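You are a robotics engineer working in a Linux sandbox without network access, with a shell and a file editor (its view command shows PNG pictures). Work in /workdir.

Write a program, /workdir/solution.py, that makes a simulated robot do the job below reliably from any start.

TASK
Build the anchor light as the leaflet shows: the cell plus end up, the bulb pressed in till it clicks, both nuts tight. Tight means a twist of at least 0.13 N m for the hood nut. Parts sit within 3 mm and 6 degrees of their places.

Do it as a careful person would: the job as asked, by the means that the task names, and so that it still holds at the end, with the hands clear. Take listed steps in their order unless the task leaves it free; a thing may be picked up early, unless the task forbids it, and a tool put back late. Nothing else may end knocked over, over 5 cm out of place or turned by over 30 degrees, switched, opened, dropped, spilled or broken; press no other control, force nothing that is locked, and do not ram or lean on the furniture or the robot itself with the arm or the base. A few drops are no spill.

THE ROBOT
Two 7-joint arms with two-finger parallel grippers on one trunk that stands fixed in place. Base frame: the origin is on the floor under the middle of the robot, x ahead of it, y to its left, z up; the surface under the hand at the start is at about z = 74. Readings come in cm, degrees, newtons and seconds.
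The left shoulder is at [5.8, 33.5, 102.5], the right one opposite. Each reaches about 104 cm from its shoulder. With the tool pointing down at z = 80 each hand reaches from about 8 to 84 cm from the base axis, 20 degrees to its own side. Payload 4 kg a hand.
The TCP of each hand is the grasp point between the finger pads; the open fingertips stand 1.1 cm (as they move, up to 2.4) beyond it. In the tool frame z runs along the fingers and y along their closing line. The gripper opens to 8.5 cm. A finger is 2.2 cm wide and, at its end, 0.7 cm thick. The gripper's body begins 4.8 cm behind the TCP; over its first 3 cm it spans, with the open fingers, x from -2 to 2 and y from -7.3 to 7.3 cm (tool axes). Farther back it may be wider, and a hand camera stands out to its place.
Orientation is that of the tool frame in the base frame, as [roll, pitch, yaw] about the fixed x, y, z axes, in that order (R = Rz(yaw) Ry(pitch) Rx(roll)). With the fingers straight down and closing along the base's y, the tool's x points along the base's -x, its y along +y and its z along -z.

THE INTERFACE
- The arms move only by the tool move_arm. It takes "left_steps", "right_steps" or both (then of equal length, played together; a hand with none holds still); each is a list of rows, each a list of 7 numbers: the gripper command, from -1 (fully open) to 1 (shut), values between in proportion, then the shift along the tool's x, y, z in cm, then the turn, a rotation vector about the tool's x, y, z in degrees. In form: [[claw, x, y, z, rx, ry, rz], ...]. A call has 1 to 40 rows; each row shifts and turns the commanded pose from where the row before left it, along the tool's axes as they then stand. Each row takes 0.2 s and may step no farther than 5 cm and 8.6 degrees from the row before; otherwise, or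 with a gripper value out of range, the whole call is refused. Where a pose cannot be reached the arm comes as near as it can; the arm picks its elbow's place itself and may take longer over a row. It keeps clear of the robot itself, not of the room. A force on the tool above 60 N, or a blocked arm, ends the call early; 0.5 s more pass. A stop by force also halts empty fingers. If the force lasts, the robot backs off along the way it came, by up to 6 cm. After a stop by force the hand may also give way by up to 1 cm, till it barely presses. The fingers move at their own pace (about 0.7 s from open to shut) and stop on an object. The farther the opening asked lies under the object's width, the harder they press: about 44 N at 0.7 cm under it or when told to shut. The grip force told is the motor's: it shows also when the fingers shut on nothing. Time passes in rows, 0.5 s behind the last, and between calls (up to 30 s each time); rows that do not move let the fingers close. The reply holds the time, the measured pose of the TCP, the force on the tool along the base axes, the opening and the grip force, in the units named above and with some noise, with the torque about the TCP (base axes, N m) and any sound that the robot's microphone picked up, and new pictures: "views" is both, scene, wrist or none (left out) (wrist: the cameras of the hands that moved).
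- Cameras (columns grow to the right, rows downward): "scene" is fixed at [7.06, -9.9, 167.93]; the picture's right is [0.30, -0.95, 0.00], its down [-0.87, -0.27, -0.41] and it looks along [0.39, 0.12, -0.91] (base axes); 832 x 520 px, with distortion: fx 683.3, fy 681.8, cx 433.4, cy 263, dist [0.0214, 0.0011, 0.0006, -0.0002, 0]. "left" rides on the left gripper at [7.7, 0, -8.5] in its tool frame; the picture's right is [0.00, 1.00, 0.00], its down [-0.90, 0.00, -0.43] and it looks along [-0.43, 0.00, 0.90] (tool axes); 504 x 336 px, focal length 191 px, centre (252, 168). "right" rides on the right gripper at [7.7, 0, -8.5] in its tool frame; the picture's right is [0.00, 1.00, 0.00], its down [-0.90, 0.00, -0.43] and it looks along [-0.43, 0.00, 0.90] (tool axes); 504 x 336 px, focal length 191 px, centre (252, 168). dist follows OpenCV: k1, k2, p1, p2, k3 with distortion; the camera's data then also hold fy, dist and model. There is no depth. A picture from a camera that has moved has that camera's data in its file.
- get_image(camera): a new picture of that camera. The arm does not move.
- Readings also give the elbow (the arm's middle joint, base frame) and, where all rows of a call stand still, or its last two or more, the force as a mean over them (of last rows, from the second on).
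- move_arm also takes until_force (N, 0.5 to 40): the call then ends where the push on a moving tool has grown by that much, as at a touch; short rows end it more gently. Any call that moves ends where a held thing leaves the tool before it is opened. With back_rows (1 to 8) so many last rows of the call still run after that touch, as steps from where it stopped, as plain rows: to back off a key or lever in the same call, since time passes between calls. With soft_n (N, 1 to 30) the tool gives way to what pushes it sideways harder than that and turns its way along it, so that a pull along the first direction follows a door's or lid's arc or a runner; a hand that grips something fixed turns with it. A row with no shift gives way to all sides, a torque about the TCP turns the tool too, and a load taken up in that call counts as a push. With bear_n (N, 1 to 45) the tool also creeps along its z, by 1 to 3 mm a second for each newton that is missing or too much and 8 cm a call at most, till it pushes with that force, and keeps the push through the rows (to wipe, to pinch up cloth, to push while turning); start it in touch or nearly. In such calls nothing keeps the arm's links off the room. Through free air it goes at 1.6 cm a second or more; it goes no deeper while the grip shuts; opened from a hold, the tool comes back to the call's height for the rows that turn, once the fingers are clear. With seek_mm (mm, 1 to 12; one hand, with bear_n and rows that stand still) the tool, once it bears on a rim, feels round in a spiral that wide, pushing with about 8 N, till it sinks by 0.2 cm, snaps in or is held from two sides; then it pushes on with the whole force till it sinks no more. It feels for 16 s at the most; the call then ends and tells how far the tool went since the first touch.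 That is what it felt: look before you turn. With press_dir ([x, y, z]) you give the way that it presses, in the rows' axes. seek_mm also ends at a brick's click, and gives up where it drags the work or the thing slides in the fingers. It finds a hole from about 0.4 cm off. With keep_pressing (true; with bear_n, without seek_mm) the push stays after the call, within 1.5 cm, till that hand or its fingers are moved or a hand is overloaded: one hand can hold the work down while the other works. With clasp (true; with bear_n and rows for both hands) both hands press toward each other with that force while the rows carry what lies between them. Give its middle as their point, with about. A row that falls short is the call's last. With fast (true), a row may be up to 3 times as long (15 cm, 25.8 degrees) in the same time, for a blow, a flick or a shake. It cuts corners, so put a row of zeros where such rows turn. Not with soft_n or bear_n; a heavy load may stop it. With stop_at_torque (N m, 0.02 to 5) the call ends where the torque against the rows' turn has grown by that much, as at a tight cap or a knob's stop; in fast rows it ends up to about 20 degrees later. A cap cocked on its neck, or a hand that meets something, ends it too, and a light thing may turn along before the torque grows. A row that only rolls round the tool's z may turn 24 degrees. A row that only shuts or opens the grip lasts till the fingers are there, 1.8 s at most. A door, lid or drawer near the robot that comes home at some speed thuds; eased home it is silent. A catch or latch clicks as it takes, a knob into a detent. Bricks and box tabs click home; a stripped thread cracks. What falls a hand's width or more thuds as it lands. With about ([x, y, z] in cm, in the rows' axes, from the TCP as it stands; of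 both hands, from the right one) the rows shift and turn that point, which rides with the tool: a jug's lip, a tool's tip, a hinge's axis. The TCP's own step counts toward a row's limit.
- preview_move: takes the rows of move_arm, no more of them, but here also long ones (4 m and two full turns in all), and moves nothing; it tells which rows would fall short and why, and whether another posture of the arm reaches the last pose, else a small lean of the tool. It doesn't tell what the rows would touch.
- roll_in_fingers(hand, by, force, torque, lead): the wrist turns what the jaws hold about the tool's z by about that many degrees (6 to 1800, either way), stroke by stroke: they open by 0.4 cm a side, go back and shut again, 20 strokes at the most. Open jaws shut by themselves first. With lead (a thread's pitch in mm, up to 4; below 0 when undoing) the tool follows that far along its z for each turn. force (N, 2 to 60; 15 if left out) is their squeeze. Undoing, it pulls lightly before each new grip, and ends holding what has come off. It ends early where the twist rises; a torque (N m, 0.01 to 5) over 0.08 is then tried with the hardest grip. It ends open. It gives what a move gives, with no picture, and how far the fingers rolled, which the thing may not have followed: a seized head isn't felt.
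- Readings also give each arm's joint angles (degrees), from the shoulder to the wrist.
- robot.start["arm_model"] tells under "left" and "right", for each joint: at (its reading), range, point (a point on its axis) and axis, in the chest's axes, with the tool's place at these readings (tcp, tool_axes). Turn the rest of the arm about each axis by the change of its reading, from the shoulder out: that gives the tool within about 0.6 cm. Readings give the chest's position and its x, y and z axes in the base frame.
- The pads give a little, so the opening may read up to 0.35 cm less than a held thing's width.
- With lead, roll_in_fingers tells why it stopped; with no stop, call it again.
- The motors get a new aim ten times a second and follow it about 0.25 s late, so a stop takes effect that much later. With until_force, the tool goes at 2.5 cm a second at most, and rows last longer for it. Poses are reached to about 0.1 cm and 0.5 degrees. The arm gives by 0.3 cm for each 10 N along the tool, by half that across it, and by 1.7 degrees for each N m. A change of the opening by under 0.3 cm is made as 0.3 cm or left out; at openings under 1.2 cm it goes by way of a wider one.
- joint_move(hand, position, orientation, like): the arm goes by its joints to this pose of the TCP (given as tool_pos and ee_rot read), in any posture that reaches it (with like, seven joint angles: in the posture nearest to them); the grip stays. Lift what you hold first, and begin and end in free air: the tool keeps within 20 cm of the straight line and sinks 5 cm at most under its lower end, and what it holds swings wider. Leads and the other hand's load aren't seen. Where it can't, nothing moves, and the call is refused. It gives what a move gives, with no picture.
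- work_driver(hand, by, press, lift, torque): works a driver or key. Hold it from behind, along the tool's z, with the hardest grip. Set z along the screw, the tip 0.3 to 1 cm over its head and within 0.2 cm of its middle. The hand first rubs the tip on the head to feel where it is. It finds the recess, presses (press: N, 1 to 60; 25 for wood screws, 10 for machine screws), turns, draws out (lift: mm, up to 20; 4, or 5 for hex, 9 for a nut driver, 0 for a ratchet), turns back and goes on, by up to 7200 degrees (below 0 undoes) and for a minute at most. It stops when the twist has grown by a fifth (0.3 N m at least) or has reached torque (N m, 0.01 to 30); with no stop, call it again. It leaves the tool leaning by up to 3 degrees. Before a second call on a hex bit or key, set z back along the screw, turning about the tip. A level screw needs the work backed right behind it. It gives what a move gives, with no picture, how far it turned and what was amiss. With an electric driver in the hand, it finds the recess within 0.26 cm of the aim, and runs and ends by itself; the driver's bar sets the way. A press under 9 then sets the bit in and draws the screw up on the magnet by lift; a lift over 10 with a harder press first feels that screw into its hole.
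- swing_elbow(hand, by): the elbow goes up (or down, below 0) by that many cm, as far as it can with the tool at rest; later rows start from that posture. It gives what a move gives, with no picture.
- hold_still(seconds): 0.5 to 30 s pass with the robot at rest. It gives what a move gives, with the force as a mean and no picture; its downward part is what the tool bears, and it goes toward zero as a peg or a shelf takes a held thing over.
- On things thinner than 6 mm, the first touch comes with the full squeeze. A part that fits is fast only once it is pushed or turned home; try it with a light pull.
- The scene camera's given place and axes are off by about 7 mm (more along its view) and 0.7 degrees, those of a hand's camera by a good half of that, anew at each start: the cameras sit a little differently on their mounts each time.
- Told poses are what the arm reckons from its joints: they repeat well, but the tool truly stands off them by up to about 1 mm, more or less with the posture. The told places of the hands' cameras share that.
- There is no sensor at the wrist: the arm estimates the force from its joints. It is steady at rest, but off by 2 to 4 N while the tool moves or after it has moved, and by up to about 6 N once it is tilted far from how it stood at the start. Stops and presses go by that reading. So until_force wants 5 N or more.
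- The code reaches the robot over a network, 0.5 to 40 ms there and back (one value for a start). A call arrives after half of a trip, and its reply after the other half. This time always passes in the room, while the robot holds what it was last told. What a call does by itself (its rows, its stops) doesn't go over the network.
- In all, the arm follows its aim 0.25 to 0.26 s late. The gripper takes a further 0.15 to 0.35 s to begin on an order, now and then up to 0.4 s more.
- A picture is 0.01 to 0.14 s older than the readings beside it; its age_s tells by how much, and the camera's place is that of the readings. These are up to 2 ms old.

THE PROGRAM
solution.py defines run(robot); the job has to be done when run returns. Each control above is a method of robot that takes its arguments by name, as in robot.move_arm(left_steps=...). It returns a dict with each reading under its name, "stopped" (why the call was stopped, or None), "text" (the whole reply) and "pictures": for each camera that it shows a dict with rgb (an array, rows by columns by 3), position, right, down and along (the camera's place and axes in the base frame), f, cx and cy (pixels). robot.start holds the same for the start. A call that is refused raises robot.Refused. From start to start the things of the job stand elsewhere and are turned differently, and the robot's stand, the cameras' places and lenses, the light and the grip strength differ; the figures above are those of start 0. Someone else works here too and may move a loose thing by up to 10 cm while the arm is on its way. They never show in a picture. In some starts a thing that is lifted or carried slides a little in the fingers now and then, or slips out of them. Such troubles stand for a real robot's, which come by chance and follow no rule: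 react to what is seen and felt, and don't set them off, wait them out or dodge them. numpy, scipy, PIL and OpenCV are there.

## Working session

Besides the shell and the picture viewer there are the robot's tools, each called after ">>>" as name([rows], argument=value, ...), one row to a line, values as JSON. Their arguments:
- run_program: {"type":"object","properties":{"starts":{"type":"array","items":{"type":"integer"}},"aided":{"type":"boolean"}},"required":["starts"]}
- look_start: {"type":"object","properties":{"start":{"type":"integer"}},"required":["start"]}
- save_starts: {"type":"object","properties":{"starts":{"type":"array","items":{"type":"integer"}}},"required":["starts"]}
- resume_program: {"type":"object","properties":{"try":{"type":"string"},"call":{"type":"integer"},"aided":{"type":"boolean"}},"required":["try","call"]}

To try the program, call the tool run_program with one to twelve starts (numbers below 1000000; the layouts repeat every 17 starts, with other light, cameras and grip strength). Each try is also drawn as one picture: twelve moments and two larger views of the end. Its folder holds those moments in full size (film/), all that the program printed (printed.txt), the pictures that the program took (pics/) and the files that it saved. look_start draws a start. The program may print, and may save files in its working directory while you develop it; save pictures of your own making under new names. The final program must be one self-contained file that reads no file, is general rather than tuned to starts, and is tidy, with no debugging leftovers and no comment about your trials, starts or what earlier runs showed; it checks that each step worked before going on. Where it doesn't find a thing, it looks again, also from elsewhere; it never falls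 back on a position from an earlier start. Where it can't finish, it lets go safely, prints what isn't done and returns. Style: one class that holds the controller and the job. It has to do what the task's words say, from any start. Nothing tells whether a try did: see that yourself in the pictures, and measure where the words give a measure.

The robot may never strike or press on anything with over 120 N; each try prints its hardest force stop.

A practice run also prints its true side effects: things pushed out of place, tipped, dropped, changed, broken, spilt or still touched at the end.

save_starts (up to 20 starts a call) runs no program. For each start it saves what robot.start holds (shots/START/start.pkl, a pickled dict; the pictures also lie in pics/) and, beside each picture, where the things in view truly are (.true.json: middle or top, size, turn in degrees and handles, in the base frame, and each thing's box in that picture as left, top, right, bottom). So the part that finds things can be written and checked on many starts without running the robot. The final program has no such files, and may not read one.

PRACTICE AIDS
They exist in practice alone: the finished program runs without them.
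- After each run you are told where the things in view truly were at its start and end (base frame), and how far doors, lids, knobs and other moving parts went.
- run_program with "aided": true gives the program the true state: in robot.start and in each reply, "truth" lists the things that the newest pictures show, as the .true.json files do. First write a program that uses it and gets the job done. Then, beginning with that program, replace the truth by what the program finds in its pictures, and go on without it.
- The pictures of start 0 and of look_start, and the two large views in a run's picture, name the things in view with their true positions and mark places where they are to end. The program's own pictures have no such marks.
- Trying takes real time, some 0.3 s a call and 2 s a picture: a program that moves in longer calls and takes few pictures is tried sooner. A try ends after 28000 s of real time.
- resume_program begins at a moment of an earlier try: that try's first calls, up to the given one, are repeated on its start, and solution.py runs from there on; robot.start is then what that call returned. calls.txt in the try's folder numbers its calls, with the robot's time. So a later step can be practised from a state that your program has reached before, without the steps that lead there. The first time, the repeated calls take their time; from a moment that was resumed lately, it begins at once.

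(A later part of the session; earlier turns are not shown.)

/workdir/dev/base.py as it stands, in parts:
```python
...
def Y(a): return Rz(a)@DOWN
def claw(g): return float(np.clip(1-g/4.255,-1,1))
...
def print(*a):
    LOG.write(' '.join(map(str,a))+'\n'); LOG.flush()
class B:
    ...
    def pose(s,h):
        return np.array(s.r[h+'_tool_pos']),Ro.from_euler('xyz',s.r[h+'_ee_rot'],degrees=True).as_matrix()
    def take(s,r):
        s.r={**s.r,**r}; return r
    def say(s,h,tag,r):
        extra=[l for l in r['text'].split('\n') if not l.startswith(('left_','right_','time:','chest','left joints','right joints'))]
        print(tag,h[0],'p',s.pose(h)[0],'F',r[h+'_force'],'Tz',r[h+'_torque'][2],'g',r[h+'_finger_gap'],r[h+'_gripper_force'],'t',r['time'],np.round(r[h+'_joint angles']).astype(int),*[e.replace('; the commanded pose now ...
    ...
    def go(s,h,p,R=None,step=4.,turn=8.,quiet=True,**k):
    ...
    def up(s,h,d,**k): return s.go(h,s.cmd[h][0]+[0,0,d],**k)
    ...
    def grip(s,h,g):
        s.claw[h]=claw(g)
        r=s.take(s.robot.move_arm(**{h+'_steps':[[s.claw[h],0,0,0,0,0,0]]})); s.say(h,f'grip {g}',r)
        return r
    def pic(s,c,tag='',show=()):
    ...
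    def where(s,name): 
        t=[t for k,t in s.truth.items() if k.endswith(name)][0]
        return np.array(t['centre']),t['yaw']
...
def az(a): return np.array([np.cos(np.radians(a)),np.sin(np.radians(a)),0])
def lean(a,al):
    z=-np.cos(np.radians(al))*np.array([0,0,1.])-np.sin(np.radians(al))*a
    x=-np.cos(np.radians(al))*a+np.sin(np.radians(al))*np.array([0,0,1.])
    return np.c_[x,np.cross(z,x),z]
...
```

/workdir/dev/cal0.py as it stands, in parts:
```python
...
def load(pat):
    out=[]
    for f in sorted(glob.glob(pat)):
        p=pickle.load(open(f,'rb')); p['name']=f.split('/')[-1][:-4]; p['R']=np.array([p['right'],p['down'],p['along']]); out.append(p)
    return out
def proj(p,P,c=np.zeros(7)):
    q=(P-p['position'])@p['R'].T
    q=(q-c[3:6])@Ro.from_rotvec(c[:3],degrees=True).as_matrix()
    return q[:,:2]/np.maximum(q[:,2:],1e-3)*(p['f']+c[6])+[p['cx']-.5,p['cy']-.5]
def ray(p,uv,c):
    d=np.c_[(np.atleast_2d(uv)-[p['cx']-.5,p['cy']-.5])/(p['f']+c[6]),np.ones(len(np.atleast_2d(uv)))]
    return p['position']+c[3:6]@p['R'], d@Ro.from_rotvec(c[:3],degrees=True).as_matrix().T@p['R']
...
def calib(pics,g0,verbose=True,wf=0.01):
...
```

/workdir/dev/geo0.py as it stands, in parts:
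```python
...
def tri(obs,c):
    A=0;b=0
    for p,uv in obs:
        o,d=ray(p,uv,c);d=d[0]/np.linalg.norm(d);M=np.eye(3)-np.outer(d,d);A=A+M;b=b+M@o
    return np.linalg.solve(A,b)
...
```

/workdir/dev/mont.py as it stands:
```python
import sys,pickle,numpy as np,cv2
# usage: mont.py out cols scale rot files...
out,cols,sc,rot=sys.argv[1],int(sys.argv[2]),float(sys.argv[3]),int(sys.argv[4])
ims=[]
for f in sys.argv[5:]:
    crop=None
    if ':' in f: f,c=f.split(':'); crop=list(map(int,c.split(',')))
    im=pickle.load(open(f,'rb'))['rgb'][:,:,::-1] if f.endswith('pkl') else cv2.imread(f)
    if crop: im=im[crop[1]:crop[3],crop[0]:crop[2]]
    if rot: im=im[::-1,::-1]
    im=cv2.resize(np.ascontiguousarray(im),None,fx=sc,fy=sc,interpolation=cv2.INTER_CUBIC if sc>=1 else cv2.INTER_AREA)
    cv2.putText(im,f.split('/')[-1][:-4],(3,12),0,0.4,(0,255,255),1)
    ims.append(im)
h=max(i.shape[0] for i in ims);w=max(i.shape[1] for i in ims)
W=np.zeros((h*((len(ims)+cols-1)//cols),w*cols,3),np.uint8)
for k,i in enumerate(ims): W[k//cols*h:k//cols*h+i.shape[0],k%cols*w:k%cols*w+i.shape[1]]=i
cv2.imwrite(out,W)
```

View /tmp/m.png

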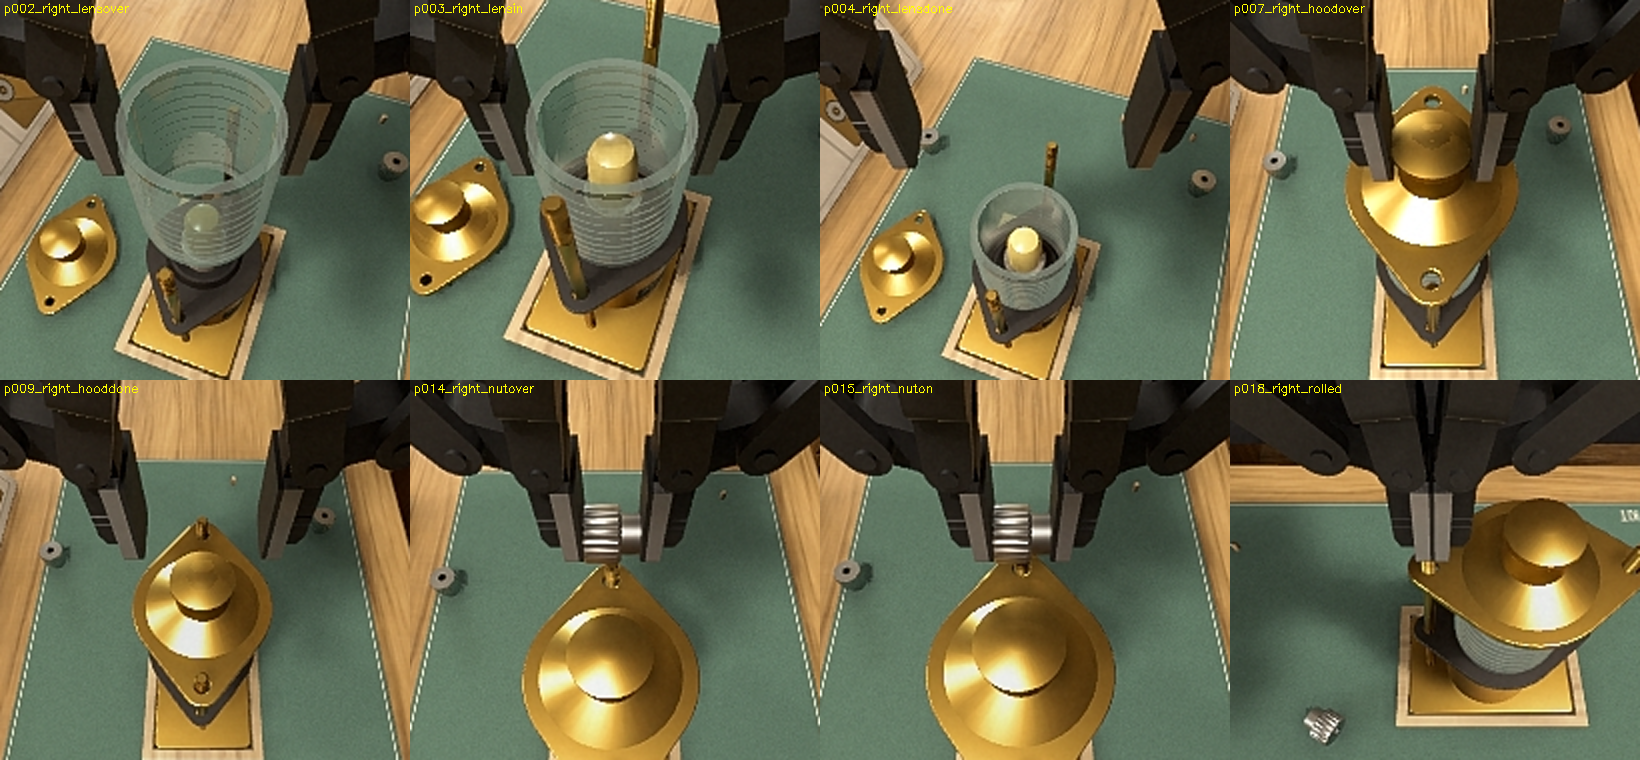

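```bash
cd /workdir; grep -n " 18[0-9]\.[0-9] s" runs/008_start0/calls.txt | tr '\n' ';'; cat > dev/e6.py <<'E'
def run(robot):
    b=B(robot); b.grip(R,4.2)
    b.go(R,[44.4,-18.9,82],Y(-90)); b.pic(R,'nut',['nut'])
    b.go(R,[44.4,-18.9,79.5],Y(-12)); b.pic(R,'nut')
    c=np.array([44.4,-18.9,75.93]); a=az(-102-90)   # toward the knurled end
    a=-a if FLIP else a
    al=55; Rg=lean(a,al); g=c+a*.35; d=2.35-.5
    p=g-Rg[:,2]*d; p[2]+=.2
    b.go(R,p-Rg[:,2]*3+[0,0,4],Rg,quiet=False); b.go(R,p-Rg[:,2]*3); b.pic(R,'nutpre'); b.go(R,p,step=.5,until_force=6); b.pic(R,'nutpre'); b.grip(R,0)
    p,Rg=b.pose(R); cin=Rg.T@(c-p)
    b.up(R,3,step=.5); b.pic(R,'nutheld',['nut'])
    Rp=lean(az(-110),-(90-al)); T=np.array([46,-19,0])
    def at(z): return T+[0,0,z+1]-Rp@cin
    b.go(R,at(78),Rp,quiet=False); b.pic(R,'nutover',['nut'])
    b.go(R,at(74.5),step=.2,until_force=5); b.pic(R,'nutdown',['nut']); b.grip(R,4); b.go(R,b.cmd[R][0]-Rp[:,2]*4); b.go(R,T+[0,0,82],Y(-90)); b.pic(R,'nut',['nut'])
    c=np.array(min([t['centre'] for t in b.seen if 'nut' in t['name']]))
    b.go(R,[c[0],c[1],78.15]); b.grip(R,0); b.up(R,18,step=1); b.pic(R,'nutheld',['nut'])
    b.go(R,C+[0,-4.1,96],step=2); b.go(R,C+[0,-4.1,94]); b.pic(R,'nutover',['nut'])
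    b.go(R,C+[0,-4.1,91.5],step=.2,until_force=5); b.pic(R,'nuton',['nut'])
    for i in range(3):
        r=b.take(robot.roll_in_fingers(hand=R,by=720,torque=.18,lead=1.0)); b.say(R,'roll',r); b.pic(R,'rolled',['nut'])
FLIP=False
E
cat dev/base.py dev/e6.py > solution.py; python3 dev/mont.py /tmp/m.png 2 2 1 runs/008_start0/p013_right_nut.pkl:150,90,355,280 runs/008_start0/p014*.pkl:150,90,355,280
```

```text
142:142 182.7 s move_arm;143:143 183.1 s move_arm;144:144 184.6 s move_arm;145:145 185.9 s move_arm;146:146 186.9 s hold_still;147:147 186.9 s get_image;148:148 188.6 s move_arm;149:149 189.6 s hold_still;150:150 189.6 s get_image;Traceback (most recent call last):
  File "/workdir/dev/mont.py", line 8, in <module>
    im=pickle.load(open(f,'rb'))['rgb'][:,:,::-1] if f.endswith('pkl') else cv2.imread(f)
                   ~~~~^^^^^^^^
FileNotFoundError: [Errno 2] No such file or directory: 'runs/008_start0/p014*.pkl'
```

View /tmp/m.png

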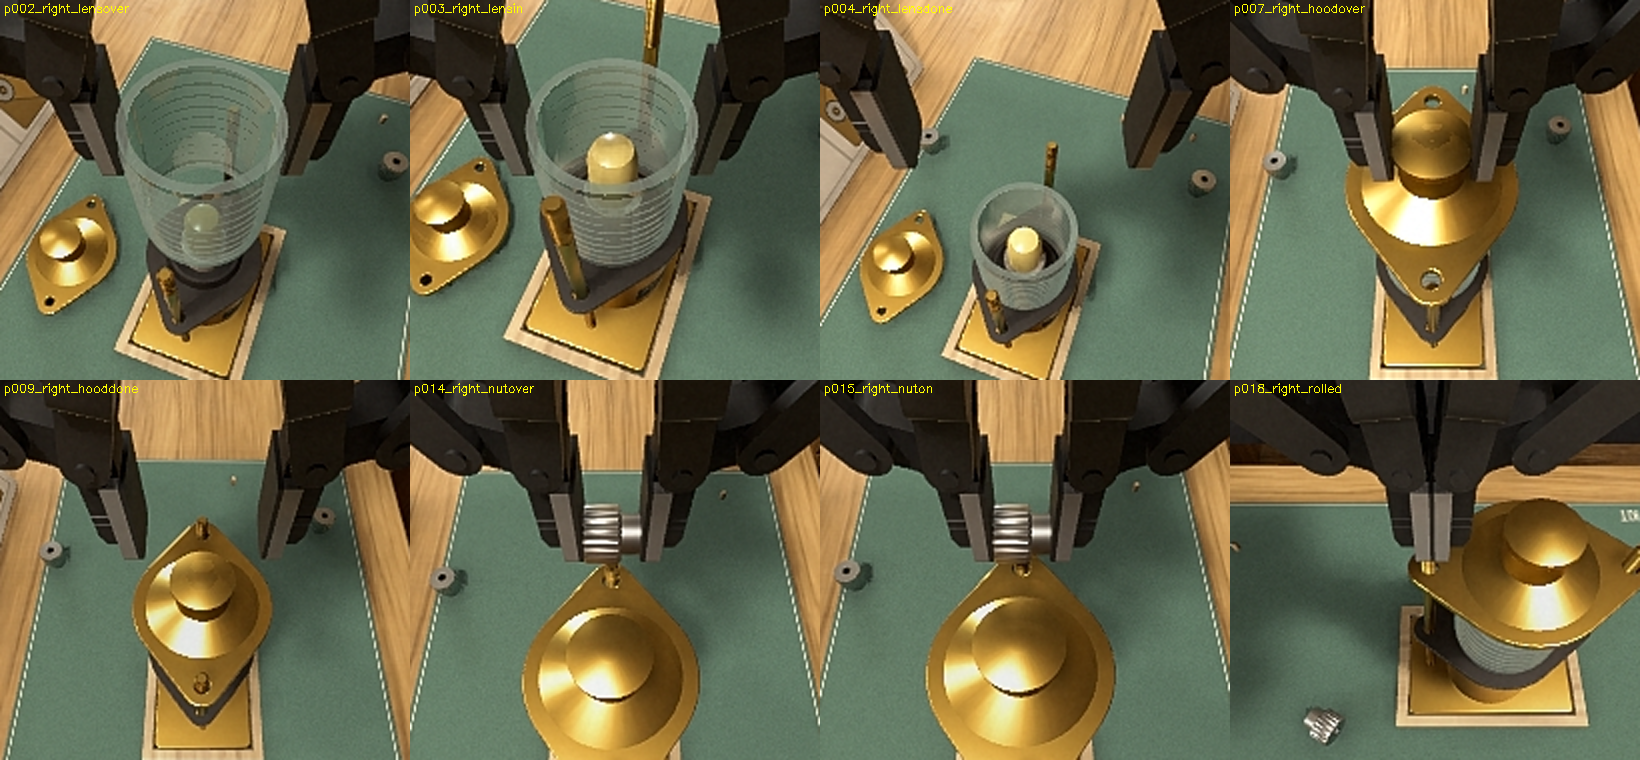

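```bash
cd /workdir; sed -i 's/FLIP=False/FLIP=True/' dev/e6.py; cat dev/base.py dev/e6.py > solution.py
```

```text
(no output)
```

>>> resume_program(try="008_start0", call=146, aided=true)

```text
start 0: the program ran to its end; ended at 243 s after 50 calls; force stops 1, the hardest at 99 N; side effects: riding base is still touched; picture: runs/009_start0/film.png
truly, at the start (base frame, cm): blue cell middle [34.6, 10.0, 77.9], turned 121.0 degrees; lamp deck middle [57.6, 7.5, 76.9], turned -1.0 degrees; ribbed lens middle [55.2, -22.7, 78.0], turned 166.0 degrees; lamp hood middle [57.1, -4.0, 76.7], turned 96.0 degrees; yellow bulb middle [36.9, 21.8, 74.9], turned 138.0 degrees; hood nut middle [35.2, -19.8, 75.9], turned -117.0 degrees; hood nut middle [60.2, -15.8, 75.9], turned 149.0 degrees; anchor light base middle [46.5, -5.0, 82.4], turned -90.0 degrees; anchor light kit board middle [46.5, -5.0, 74.8], turned -90.0 degrees; anchor light leaflet middle [76.0, -5.0, 87.3], turned -90.0 degrees
truly, at the end (base frame, cm): lamp deck middle [46.6, -5.1, 81.9], turned 90.0 degrees; ribbed lens middle [46.6, -5.2, 85.2], turned 120.0 degrees; lamp hood middle [46.7, -5.2, 89.6], turned 51.0 degrees; yellow bulb middle [46.6, -5.1, 84.5], turned 157.0 degrees; hood nut middle [43.9, -13.7, 75.9], turned -89.0 degrees; hood nut middle [60.2, -15.8, 75.9], turned 149.0 degrees; anchor light base middle [46.6, -5.0, 82.4], turned -90.0 degrees; anchor light kit board middle [46.5, -5.0, 74.8], turned -90.0 degrees; anchor light leaflet middle [76.0, -5.0, 87.3], turned -90.0 degrees
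```

```bash
cd /workdir; d=$(ls -d runs/* | tail -1); cat $d/log.txt | grep -v '^grip [3478]' | grep -v 60.2; grep -n roll $d/calls.txt; rm /tmp/m.png; python3 dev/mont.py /tmp/m.png 4 2.4 1 $(for f in $d/p0{01,03,04,06,07,09,10,13}*.pkl; do echo $f:170,110,335,250; done)
```

```text
   truth hood nut [43.9, -13.7, 75.9] -89.0 90 [74.5, 77.2]
go e[ 0.07 -0.   -0.  ] r p [ 48.7  -19.8   82.91] F [0.0, -2.2, 1.3] Tz -0.45 g 4.24 0.1 t 198.0 [ -8  81 -53  44  20 115 138]
go e[ 0.07 -0.    0.01] r p [ 46.29 -19.29  77.2 ] F [0.9, -0.4, 1.1] Tz -0.04 g 4.24 0.0 t 201.6 [-10  84 -52  52  22 106 138]
grip 0 r p [ 46.3  -19.27  77.22] F [-0.3, -2.6, 0.8] Tz -0.33 g 0.0 35.3 t 204.1 [ -9  84 -52  51  22 107 138]
   truth hood nut [43.9, -13.7, 75.9] -89.0 90 [74.5, 77.2]
go e[ 0.21 -0.02  0.4 ] r p [ 46.68 -17.82  81.33] F [2.0, -0.8, 8.6] Tz -0.16 g 0.0 35.2 t 211.3 [ 26  53 -14  80  28  80  19]
   truth hood nut [43.9, -13.7, 75.9] -89.0 90 [74.5, 77.2]
go e[0.28 0.06 3.77] r p [ 46.75 -17.74  81.2 ] F [-0.6, 0.6, 1.2] Tz -0.15 g 0.0 35.2 t 213.6 [ 26  53 -14  81  28  79  19] stopped in row 4 (right hand): force
   truth hood nut [43.9, -13.7, 75.9] -89.0 90 [74.5, 77.2]
   truth hood nut [43.9, -13.7, 75.9] -89.0 90 [74.5, 77.2]
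go e[ 1.78 -3.2   2.91] r p [ 45.68 -16.9   81.06] F [-2.0, 2.3, 4.1] Tz 0.03 g 4.01 0.0 t 220.5 [  1  38 -29 110  26  37  44] stops so far: 1, the hardest at 99 N stopped in row 2 (right hand): the force on the tool passed its limit at 99 N (the readings are from after the stop); the commanded pose is now the measured one
grip 0 r p [ 45.71 -16.93  81.12] F [-1.3, 0.0, 4.0] Tz 0.02 g 0.0 35.1 t 221.6 [  2  38 -28 109  27  38  43] stops so far: 1, the hardest at 99 N
   truth hood nut [43.9, -13.7, 75.9] -89.0 90 [74.5, 77.2]
   truth hood nut [43.9, -13.7, 75.9] -89.0 90 [74.5, 77.2]
go e[0.17 0.   0.79] r p [46.67 -9.1  92.29] F [-0.1, 0.2, 1.1] Tz -0.04 g 0.0 35.7 t 232.6 [  8  32 -34  93  20  60  41] stops so far: 1, the hardest at 99 N stopped in row 11 (right hand): force
   truth hood nut [43.9, -13.7, 75.9] -89.0 90 [74.5, 77.2]
roll r p [46.68 -9.09 92.29] F [0.1, 0.4, 0.5] Tz -0.03 g 0.0 35.4 t 235.6 [  8  32 -34  93  20  60  41] stops so far: 1, the hardest at 99 N fingers rolled: 0.0 strokes: 0 stopped: the jaws are shut, and hold nothing
   truth hood nut [43.9, -13.7, 75.9] -89.0 90 [74.5, 77.2]
roll r p [46.67 -9.09 92.29] F [0.1, 0.5, 0.5] Tz -0.03 g 0.0 35.7 t 238.7 [  8  32 -34  93  20  60  41] stops so far: 1, the hardest at 99 N fingers rolled: 0.0 strokes: 0 stopped: the jaws are shut, and hold nothing
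   truth hood nut [43.9, -13.7, 75.9] -89.0 90 [74.5, 77.2]
roll r p [46.67 -9.09 92.29] F [0.1, 0.4, 0.6] Tz -0.05 g 0.0 35.8 t 241.7 [  8  32 -34  93  20  60  41] stops so far: 1, the hardest at 99 N fingers rolled: 0.0 strokes: 0 stopped: the jaws are shut, and hold nothing
   truth hood nut [43.9, -13.7, 75.9] -89.0 90 [74.5, 77.2]
188:188 235.6 s roll_in_fingers
191:191 238.7 s roll_in_fingers
194:194 241.7 s roll_in_fingers
```

View /tmp/m.png

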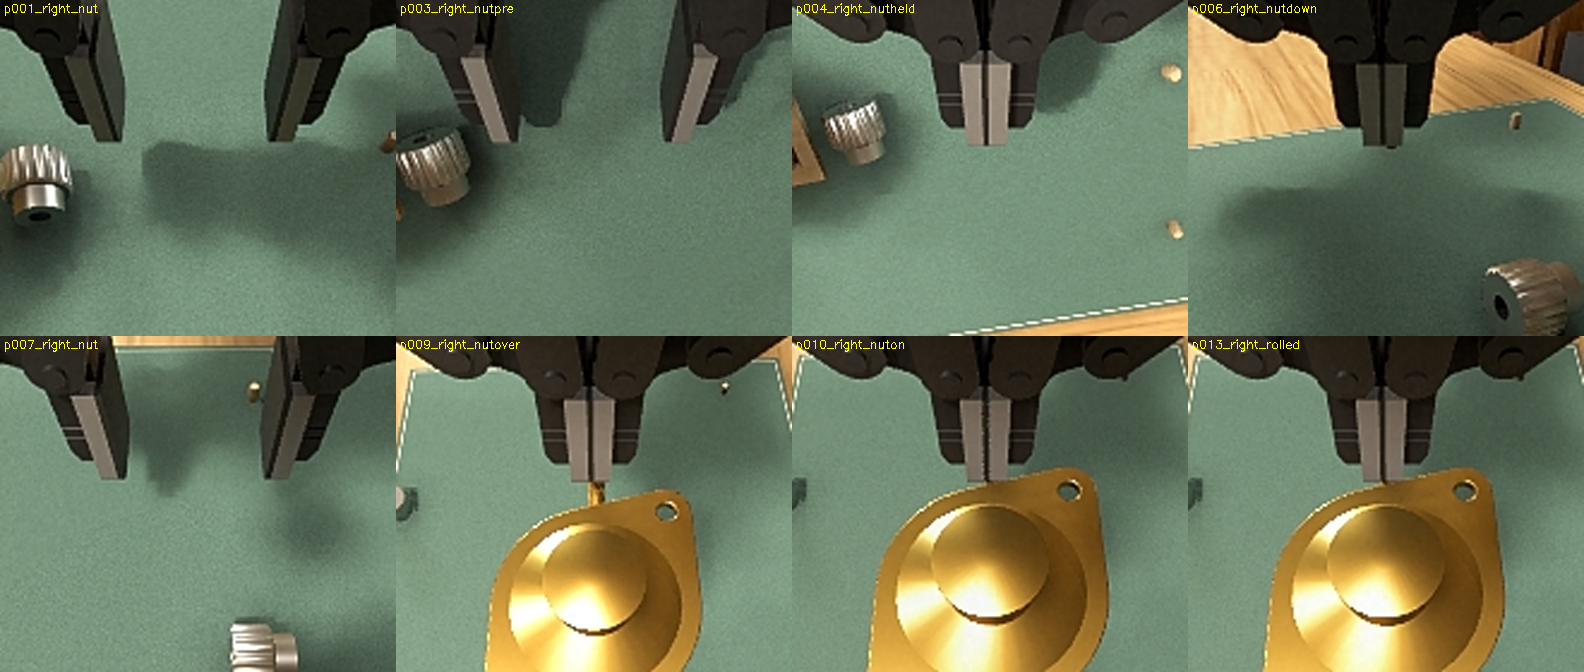

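```bash
cd /workdir; grep -n " 1\(6[5-9]\|7[0-3]\)\.[0-9] s" runs/008_start0/calls.txt | tr '\n' ';'; cat > dev/e6.py <<'E'
def run(robot):
    b=B(robot); b.up(R,2)
    for near in ([60,-16],[35,-20],[60,-16],[35,-20]):
        b.grip(R,4.2); b.go(R,[*near,97],Y(-60)); b.pic(R,'nut')
        f=lambda:min([t for t in b.seen if 'nut' in t['name'] and t['centre'][2]<80],key=lambda t:np.hypot(*(np.array(t['centre'][:2])-near)))
        c=f()['centre']; b.go(R,[c[0],c[1],82]); b.pic(R,'nut',['nut']); c=f()['centre']
        if f()['tilt']>5: b.up(R,15); continue
        b.go(R,[c[0],c[1],78.15]); b.grip(R,0)
        if not b.up(R,18,step=1)['stopped']: break
    b.go(R,C+[0,-4.1,96],Y(-90),step=2); b.go(R,C+[0,-4.1,94]); b.pic(R,'nutover',['nut'])
    b.go(R,C+[0,-4.1,91.5],step=.2,until_force=5); b.pic(R,'nuton',['nut'])
    for i in range(3):
        r=b.take(robot.roll_in_fingers(hand=R,by=720,torque=.18,lead=1.0)); b.say(R,'roll',r); b.pic(R,'rolled',['nut'])
E
cat dev/base.py dev/e6.py > solution.py
```

```text
126:126 165.6 s move_arm;127:127 166.6 s hold_still;128:128 166.6 s get_image;129:129 167.7 s move_arm;130:130 168.5 s move_arm;131:131 169.5 s hold_still;132:132 169.5 s get_image;133:133 170.7 s move_arm;134:134 172.3 s move_arm;135:135 173.3 s hold_still;136:136 173.3 s get_image;
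```

>>> resume_program(try="008_start0", call=131, aided=true)

```text
start 0: the program ran to its end; ended at 219 s after 27 calls; force stops 0; side effects: none; picture: runs/010_start0/film.png
truly, at the start (base frame, cm): blue cell middle [34.6, 10.0, 77.9], turned 121.0 degrees; lamp deck middle [57.6, 7.5, 76.9], turned -1.0 degrees; ribbed lens middle [55.2, -22.7, 78.0], turned 166.0 degrees; lamp hood middle [57.1, -4.0, 76.7], turned 96.0 degrees; yellow bulb middle [36.9, 21.8, 74.9], turned 138.0 degrees; hood nut middle [35.2, -19.8, 75.9], turned -117.0 degrees; hood nut middle [60.2, -15.8, 75.9], turned 149.0 degrees; anchor light base middle [46.5, -5.0, 82.4], turned -90.0 degrees; anchor light kit board middle [46.5, -5.0, 74.8], turned -90.0 degrees; anchor light leaflet middle [76.0, -5.0, 87.3], turned -90.0 degrees
truly, at the end (base frame, cm): lamp deck middle [46.5, -5.0, 81.9], turned 90.0 degrees; ribbed lens middle [46.6, -5.0, 85.2], turned 155.0 degrees; lamp hood middle [57.1, -4.0, 76.7], turned 96.0 degrees; yellow bulb middle [46.5, -5.0, 84.5], turned 157.0 degrees; hood nut middle [35.2, -19.8, 75.9], turned -117.0 degrees; hood nut middle [38.4, -16.5, 75.9], turned 35.0 degrees; anchor light base middle [46.5, -5.1, 82.4], turned -90.0 degrees; anchor light kit board middle [46.5, -5.0, 74.8], turned -90.0 degrees; anchor light leaflet middle [76.0, -5.0, 87.3], turned -90.0 degrees
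```

```bash
cd /workdir; d=$(ls -d runs/* | tail -1); cat $d/log.txt | grep -v '^grip [3478]' | grep -v 35.2; grep -n -B3 roll $d/calls.txt | head -4; rm /tmp/m.png; python3 dev/mont.py /tmp/m.png 4 2.4 1 $(for f in $d/p0*{nutover,nuton}.pkl $(ls $d/*rolled.pkl | head -2); do echo $f:170,110,335,250; done)
```

```text
   truth hood nut [51.6, -18.8, 75.9] 152.0 0 [74.9, 76.9]
grip 0 r p [ 51.61 -18.8   78.3 ] F [-1.4, -1.2, 2.4] Tz -0.18 g 2.07 43.5 t 177.3 [ -6  48 -37  98  38  46  71]
   truth hood nut [46.4, -9.2, 91.6] 94.0 81 [90.1, 93.1]
go e[-0.08 -0.03  1.84] r p [46.42 -9.13 93.34] F [-1.6, -0.1, 2.4] Tz 0.06 g 2.07 44.1 t 186.5 [  7  33 -37  91  22  64  41] stopped in row 6 (right hand): force
   truth hood nut [46.4, -9.2, 90.9] 94.0 81 [89.4, 92.4]
roll r p [46.41 -9.09 93.1 ] F [-0.8, 0.1, 1.0] Tz 0.02 g 0.0 35.5 t 212.0 [ 42  28  17  92  -9  61 -23] heard: thud fingers rolled: 270.0 strokes: 2 stopped: the grip shut on nothing
   truth hood nut [38.4, -16.5, 75.9] 35.0 90 [74.5, 77.2]
roll r p [46.42 -9.09 93.1 ] F [-0.8, 0.1, 0.9] Tz 0.01 g 0.0 35.8 t 215.0 [ 42  28  17  92  -9  61 -23] fingers rolled: 0.0 strokes: 0 stopped: the jaws are shut, and hold nothing
   truth hood nut [38.4, -16.5, 75.9] 35.0 90 [74.5, 77.2]
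roll r p [46.42 -9.09 93.1 ] F [-0.8, 0.1, 0.9] Tz 0.02 g 0.0 36.0 t 218.0 [ 42  28  17  92  -9  61 -23] fingers rolled: 0.0 strokes: 0 stopped: the jaws are shut, and hold nothing
   truth hood nut [38.4, -16.5, 75.9] 35.0 90 [74.5, 77.2]
147-147 186.5 s move_arm
148-148 187.5 s hold_still
149-149 187.5 s get_image
150:150 212.0 s roll_in_fingers
```

View /tmp/m.png

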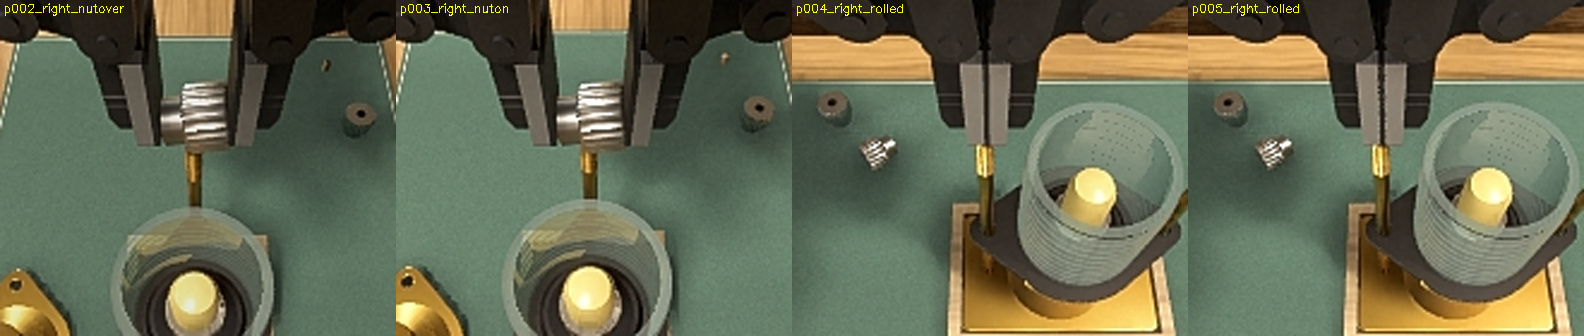

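```bash
cd /workdir; cat > dev/e7.py <<'E'
def run(robot):
    b=B(robot); b.pic('scene'); b.go(L,[40,40,106],Y(30)); b.go(R,[42,-20,100],Y(-30)); b.pic(R)
    base=b.where('base')[0]
    near=np.array(min([t['centre'] for t in b.seen if 'nut' in t['name']],key=lambda c:c[1])[:2])
    f=lambda:min([t for t in b.seen if 'nut' in t['name']],key=lambda t:np.hypot(*(np.array(t['centre'][:2])-near)))
    def rep(tag):
        b.pic(R,tag); t=f(); print(tag,t['centre'],t['tilt'],'gap',b.r['right_finger_gap'],b.r['right_gripper_force'],b.pose(R)[0],b.r['time']); return t
    for k,(shut,z) in enumerate([(0,78.15),(1.7,78.15),(0,77.6),(1.7,77.6),(0,78.15)]):
        b.claw[R]=claw(4); b.go(R,[*near,84],Y(0)); c=rep('far')['centre']; near=np.array(c[:2])
        b.go(R,[*near,81]); t=rep('near'); near=np.array(t['centre'][:2]); dz=t['centre'][2]-75.9
        if t['tilt']>5: break
        b.go(R,[*near,z+dz]); rep('down'); b.grip(R,shut); rep('shut'); r=b.up(R,2,step=.5); rep('up2')
        r=b.up(R,8,step=1); t=rep('up10')
        if t['centre'][2]<78: continue
        b.up(R,-9); b.up(R,-1.5,step=.2,until_force=5); b.grip(R,4); b.up(R,3)
E
cat dev/base.py dev/e7.py > solution.py
```

```text
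(no output)
```

>>> run_program(starts=[0,4], aided=true)

```text
start 0: the program ran to its end; ended at 91 s after 112 calls; force stops 0; side effects: none; picture: runs/011_start0/film.png
truly, at the start (base frame, cm): blue cell middle [34.6, 10.0, 77.9], turned 121.0 degrees; lamp deck middle [57.6, 7.5, 76.9], turned -1.0 degrees; ribbed lens middle [55.2, -22.7, 78.0], turned 166.0 degrees; lamp hood middle [57.1, -4.0, 76.7], turned 96.0 degrees; yellow bulb middle [36.9, 21.8, 74.9], turned 138.0 degrees; hood nut middle [35.2, -19.8, 75.9], turned -117.0 degrees; hood nut middle [60.2, -15.8, 75.9], turned 149.0 degrees; anchor light base middle [46.5, -5.0, 82.4], turned -90.0 degrees; anchor light kit board middle [46.5, -5.0, 74.8], turned -90.0 degrees; anchor light leaflet middle [76.0, -5.0, 87.3], turned -90.0 degrees
truly, at the end (base frame, cm): blue cell middle [34.6, 10.0, 77.9], turned 121.0 degrees; lamp deck middle [57.6, 7.5, 76.9], turned -1.0 degrees; ribbed lens middle [55.2, -22.7, 78.0], turned 165.0 degrees; lamp hood middle [57.1, -4.0, 76.7], turned 96.0 degrees; yellow bulb middle [36.9, 21.8, 74.9], turned 138.0 degrees; hood nut middle [35.4, -19.6, 75.9], turned -108.0 degrees; hood nut middle [60.2, -15.8, 75.9], turned 148.0 degrees; anchor light base middle [46.5, -5.0, 82.4], turned -90.0 degrees; anchor light kit board middle [46.5, -5.0, 74.8], turned -90.0 degrees; anchor light leaflet middle [76.0, -5.0, 87.3], turned -90.0 degrees

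start 4: the program ran to its end; ended at 101 s after 116 calls; force stops 0; side effects: none; picture: runs/011_start4/film.png
truly, at the start (base frame, cm): blue cell middle [32.0, -7.0, 77.9], turned -24.0 degrees; lamp deck middle [48.4, 14.8, 76.9], turned -17.0 degrees; ribbed lens middle [57.7, 4.2, 78.0], turned -10.0 degrees; lamp hood middle [34.4, 7.6, 76.7], turned 106.0 degrees; yellow bulb middle [59.4, 21.0, 75.8], turned -78.0 degrees; hood nut middle [52.0, -15.5, 75.9], turned -31.0 degrees; hood nut middle [47.4, -19.1, 75.9], turned -77.0 degrees; anchor light base middle [46.5, 0.0, 82.4], turned -90.0 degrees; anchor light kit board middle [46.5, 0.0, 74.8], turned -90.0 degrees; anchor light leaflet middle [74.2, 10.5, 87.3], turned -93.0 degrees
truly, at the end (base frame, cm): blue cell middle [32.0, -7.0, 77.9], turned -24.0 degrees; lamp deck middle [48.4, 14.8, 76.9], turned -17.0 degrees; ribbed lens middle [57.7, 4.2, 78.0], turned -10.0 degrees; lamp hood middle [34.4, 7.6, 76.7], turned 106.0 degrees; yellow bulb middle [59.3, 21.0, 75.8], turned -167.0 degrees; hood nut middle [52.0, -15.5, 75.9], turned -31.0 degrees; hood nut middle [47.5, -18.9, 75.9], turned -69.0 degrees; anchor light base middle [46.5, 0.0, 82.4], turned -90.0 degrees; anchor light kit board middle [46.5, 0.0, 74.8], turned -90.0 degrees; anchor light leaflet middle [74.2, 10.5, 87.3], turned -93.0 degrees
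```

```bash
cd /workdir; for d in $(ls -d runs/* | tail -2); do cat $d/log.txt | grep -v '^grip\|: force\|^far' | cut -c1-200; echo; done
```

```text
near [35.2, -19.8, 75.9] 0 gap 4.05 0.0 [ 35.21 -19.8   81.01] 9.5
down [35.2, -19.8, 75.9] 0 gap 4.05 0.0 [ 35.13 -19.73  78.12] 11.2
shut [35.2, -19.7, 75.9] 0 gap 1.96 43.7 [ 35.14 -19.74  78.16] 13.5
up2 [35.3, -19.7, 77.9] 0 gap 1.96 43.8 [ 35.22 -19.76  80.14] 15.9
up10 [35.3, -19.7, 85.9] 0 gap 1.96 43.9 [ 35.19 -19.74  88.16] 19.0
near [35.3, -19.7, 75.9] 0 gap 4.05 0.0 [ 35.25 -19.7   81.01] 27.4
down [35.3, -19.7, 75.9] 0 gap 4.05 0.0 [ 35.31 -19.69  78.16] 29.1
shut [35.3, -19.7, 75.9] 1 gap 1.96 17.2 [ 35.26 -19.71  78.15] 31.2
up2 [35.3, -19.7, 77.9] 1 gap 1.96 17.7 [ 35.23 -19.71  80.14] 33.5
up10 [35.3, -19.6, 85.9] 1 gap 1.96 17.5 [ 35.24 -19.68  88.13] 36.6
near [35.3, -19.7, 75.9] 0 gap 4.01 0.1 [ 35.25 -19.72  81.01] 44.9
down [35.3, -19.7, 75.9] 0 gap 4.01 0.1 [ 35.25 -19.7   77.59] 46.7
shut [35.3, -19.6, 75.9] 0 gap 1.92 43.5 [ 35.26 -19.69  77.6 ] 49.1
up2 [35.3, -19.7, 77.7] 1 gap 1.96 43.7 [ 35.26 -19.7   79.58] 51.4
up10 [35.3, -19.7, 85.7] 1 gap 1.96 44.3 [ 35.2  -19.73  87.58] 54.5
near [35.4, -19.8, 75.9] 0 gap 4.05 0.1 [ 35.3  -19.7   81.02] 64.2
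down [35.4, -19.8, 75.9] 0 gap 4.05 0.0 [ 35.37 -19.75  77.63] 65.9
shut [35.4, -19.7, 75.9] 0 gap 1.92 16.3 [ 35.37 -19.76  77.63] 68.0
up2 [35.4, -19.7, 77.9] 0 gap 1.92 16.6 [ 35.34 -19.71  79.6 ] 70.3
up10 [35.3, -19.7, 86.0] 0 gap 1.92 16.6 [ 35.3  -19.73  87.63] 73.5
near [35.4, -19.7, 75.9] 0 gap 3.95 0.0 [ 35.36 -19.73  80.97] 81.8
down [35.4, -19.7, 75.9] 0 gap 3.95 0.0 [ 35.39 -19.72  78.17] 83.5
shut [35.4, -19.7, 75.9] 0 gap 1.92 43.7 [ 35.4  -19.72  78.17] 85.8
up2 [35.3, -19.7, 77.9] 0 gap 1.92 44.3 [ 35.35 -19.71  80.14] 88.2
go e[ 0.01 -0.02 -3.16] r p [ 35.41 -19.72  84.99] F [-1.2, 0.2, -1.5] Tz -0.12 g 0.0 35.4 t 89.5 [-14  30 -52 124  37  42 118] stopped in row 5 (right hand): the held thing left the tool; the command
up10 [35.4, -19.6, 75.9] 0 gap 0.0 35.3 [ 35.39 -19.73  84.95] 90.5

near [47.4, -19.1, 75.9] 0 gap 4.03 0.1 [ 47.4  -19.11  80.99] 10.6
down [47.4, -19.1, 75.9] 0 gap 4.03 0.1 [ 47.4  -19.12  78.15] 12.4
shut [47.4, -19.1, 75.9] 0 gap 2.04 36.9 [ 47.4  -19.12  78.16] 14.6
up2 [47.4, -19.1, 77.9] 0 gap 2.04 37.2 [ 47.37 -19.06  80.13] 17.0
up10 [47.3, -19.1, 85.9] 0 gap 2.04 36.8 [ 47.33 -19.12  88.13] 20.3
near [47.4, -19.0, 75.9] 0 gap 4.03 0.0 [ 47.36 -19.01  80.99] 29.2
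down [47.4, -19.0, 75.9] 0 gap 4.03 0.0 [ 47.39 -19.04  78.19] 31.0
shut [47.4, -19.0, 75.9] 0 gap 2.04 17.5 [ 47.39 -19.05  78.18] 33.4
up2 [47.4, -19.0, 77.9] 0 gap 2.04 17.3 [ 47.35 -19.03  80.13] 35.8
up10 [47.3, -19.0, 85.9] 0 gap 2.04 17.1 [ 47.3  -19.01  88.14] 39.0
near [47.4, -19.0, 75.9] 0 gap 4.03 0.1 [ 47.37 -19.06  80.97] 48.0
down [47.4, -19.0, 75.9] 0 gap 4.03 0.1 [ 47.3  -19.05  77.63] 49.8
shut [47.4, -19.0, 75.9] 1 gap 1.99 36.5 [ 47.3  -19.05  77.63] 52.2
up2 [47.5, -19.0, 77.9] 1 gap 1.99 36.6 [ 47.37 -19.04  79.61] 54.6
up10 [47.4, -19.0, 85.9] 1 gap 1.99 36.6 [ 47.31 -19.    87.59] 57.8
near [47.5, -19.0, 75.9] 0 gap 3.97 0.0 [ 47.51 -18.96  80.99] 66.6
down [47.5, -19.0, 75.9] 0 gap 3.97 0.1 [ 47.57 -18.98  77.57] 68.4
shut [47.4, -18.9, 75.9] 0 gap 1.95 17.2 [ 47.52 -18.91  77.57] 70.8
up2 [47.4, -18.9, 78.0] 0 gap 1.95 16.9 [ 47.48 -18.97  79.6 ] 73.2
up10 [47.4, -18.9, 85.9] 0 gap 1.95 17.5 [ 47.52 -18.96  87.55] 76.4
near [47.5, -19.0, 75.9] 0 gap 3.97 0.0 [ 47.52 -18.94  81.04] 85.5
down [47.5, -19.0, 75.9] 0 gap 3.97 0.0 [ 47.53 -18.95  78.18] 87.3
shut [47.5, -18.9, 75.9] 0 gap 1.95 36.1 [ 47.53 -18.95  78.17] 89.7
up2 [47.4, -18.9, 77.9] 0 gap 1.95 36.2 [ 47.52 -18.92  80.18] 92.1
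up10 [47.5, -18.9, 85.9] 0 gap 1.95 36.4 [ 47.55 -18.91  88.14] 95.3
```

```bash
cd /workdir; cat > /tmp/a.py <<'E'
import sys; sys.path.insert(0,'dev')
from geo0 import *
pics=load('runs/003_start0/p0*.pkl');x=calib(pics,[46.5,-5,0,74.9,14.4,23.4],False,wf=100);c=x[:7]
def ortho(p,z,x0,x1,y0,y1,res=.04):
    X,Y=np.meshgrid(np.arange(x1,x0,-res),np.arange(y1,y0,-res),indexing='ij')
    uv=proj(p,np.c_[X.ravel()+x[7],Y.ravel()+x[8],0*X.ravel()+z],c).reshape(*X.shape,2).astype(np.float32)
    return cv2.remap(p['rgb'][:,:,::-1],uv[...,0],uv[...,1],cv2.INTER_CUBIC)
U=lambda X,Y:(400-(X%580+.5)/2-.5,270-(Y%540+.5)/2-.5)
def on(p,uv,z):
    o,d=ray(p,uv,c); return o+d[0]*(z-o[2])/d[0,2]-[x[7],x[8],0]
print('ring',on(pics[10],U(786,66),75.7))
print('frame',[on(pics[8],U(*u),75.4) for u in((199,324),(389,324),(209,207),(380,207))])
print('plate',[on(pics[8],U(*u),75.4) for u in((213,311),(375,311))])
print('peg',on(pics[18],U(1573,548),75.7))
im=ortho(pics[7],75.7,-20,20,-30,10,.05); cv2.imwrite('/tmp/m.png',im)
pl=load('runs/002_start0/p0*left*.pkl');xl=calib(pl,[46.5,-5,0,74.9,14.4,23.4],False,wf=100)
V=lambda X,Y:(504-(X%907+.5)/1.8-.5,336-(Y%605+.5)/1.8-.5)
print('leaf top right',tri([(pl[1],V(597,159)),(pl[3],V(779,676))],xl[:7]),'bottom',tri([(pl[1],V(597,522)),(pl[3],V(779,1150))],xl[:7]))
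E
python3 /tmp/a.py
```

```text
ring [-7.395 19.013 75.7  ]
frame [array([-4.382,  6.425, 75.4  ]), array([-4.396, -6.458, 75.4  ]), array([ 4.345,  6.577, 75.4  ]), array([ 4.341, -6.683, 75.4  ])]
plate [array([-3.523,  5.554, 75.4  ]), array([-3.534, -5.586, 75.4  ])]
peg [ -3.196 -20.425  75.7  ]
leaf top right [ 81.48  -26.291 100.8  ] bottom [ 66.662 -26.418  74.224]
```

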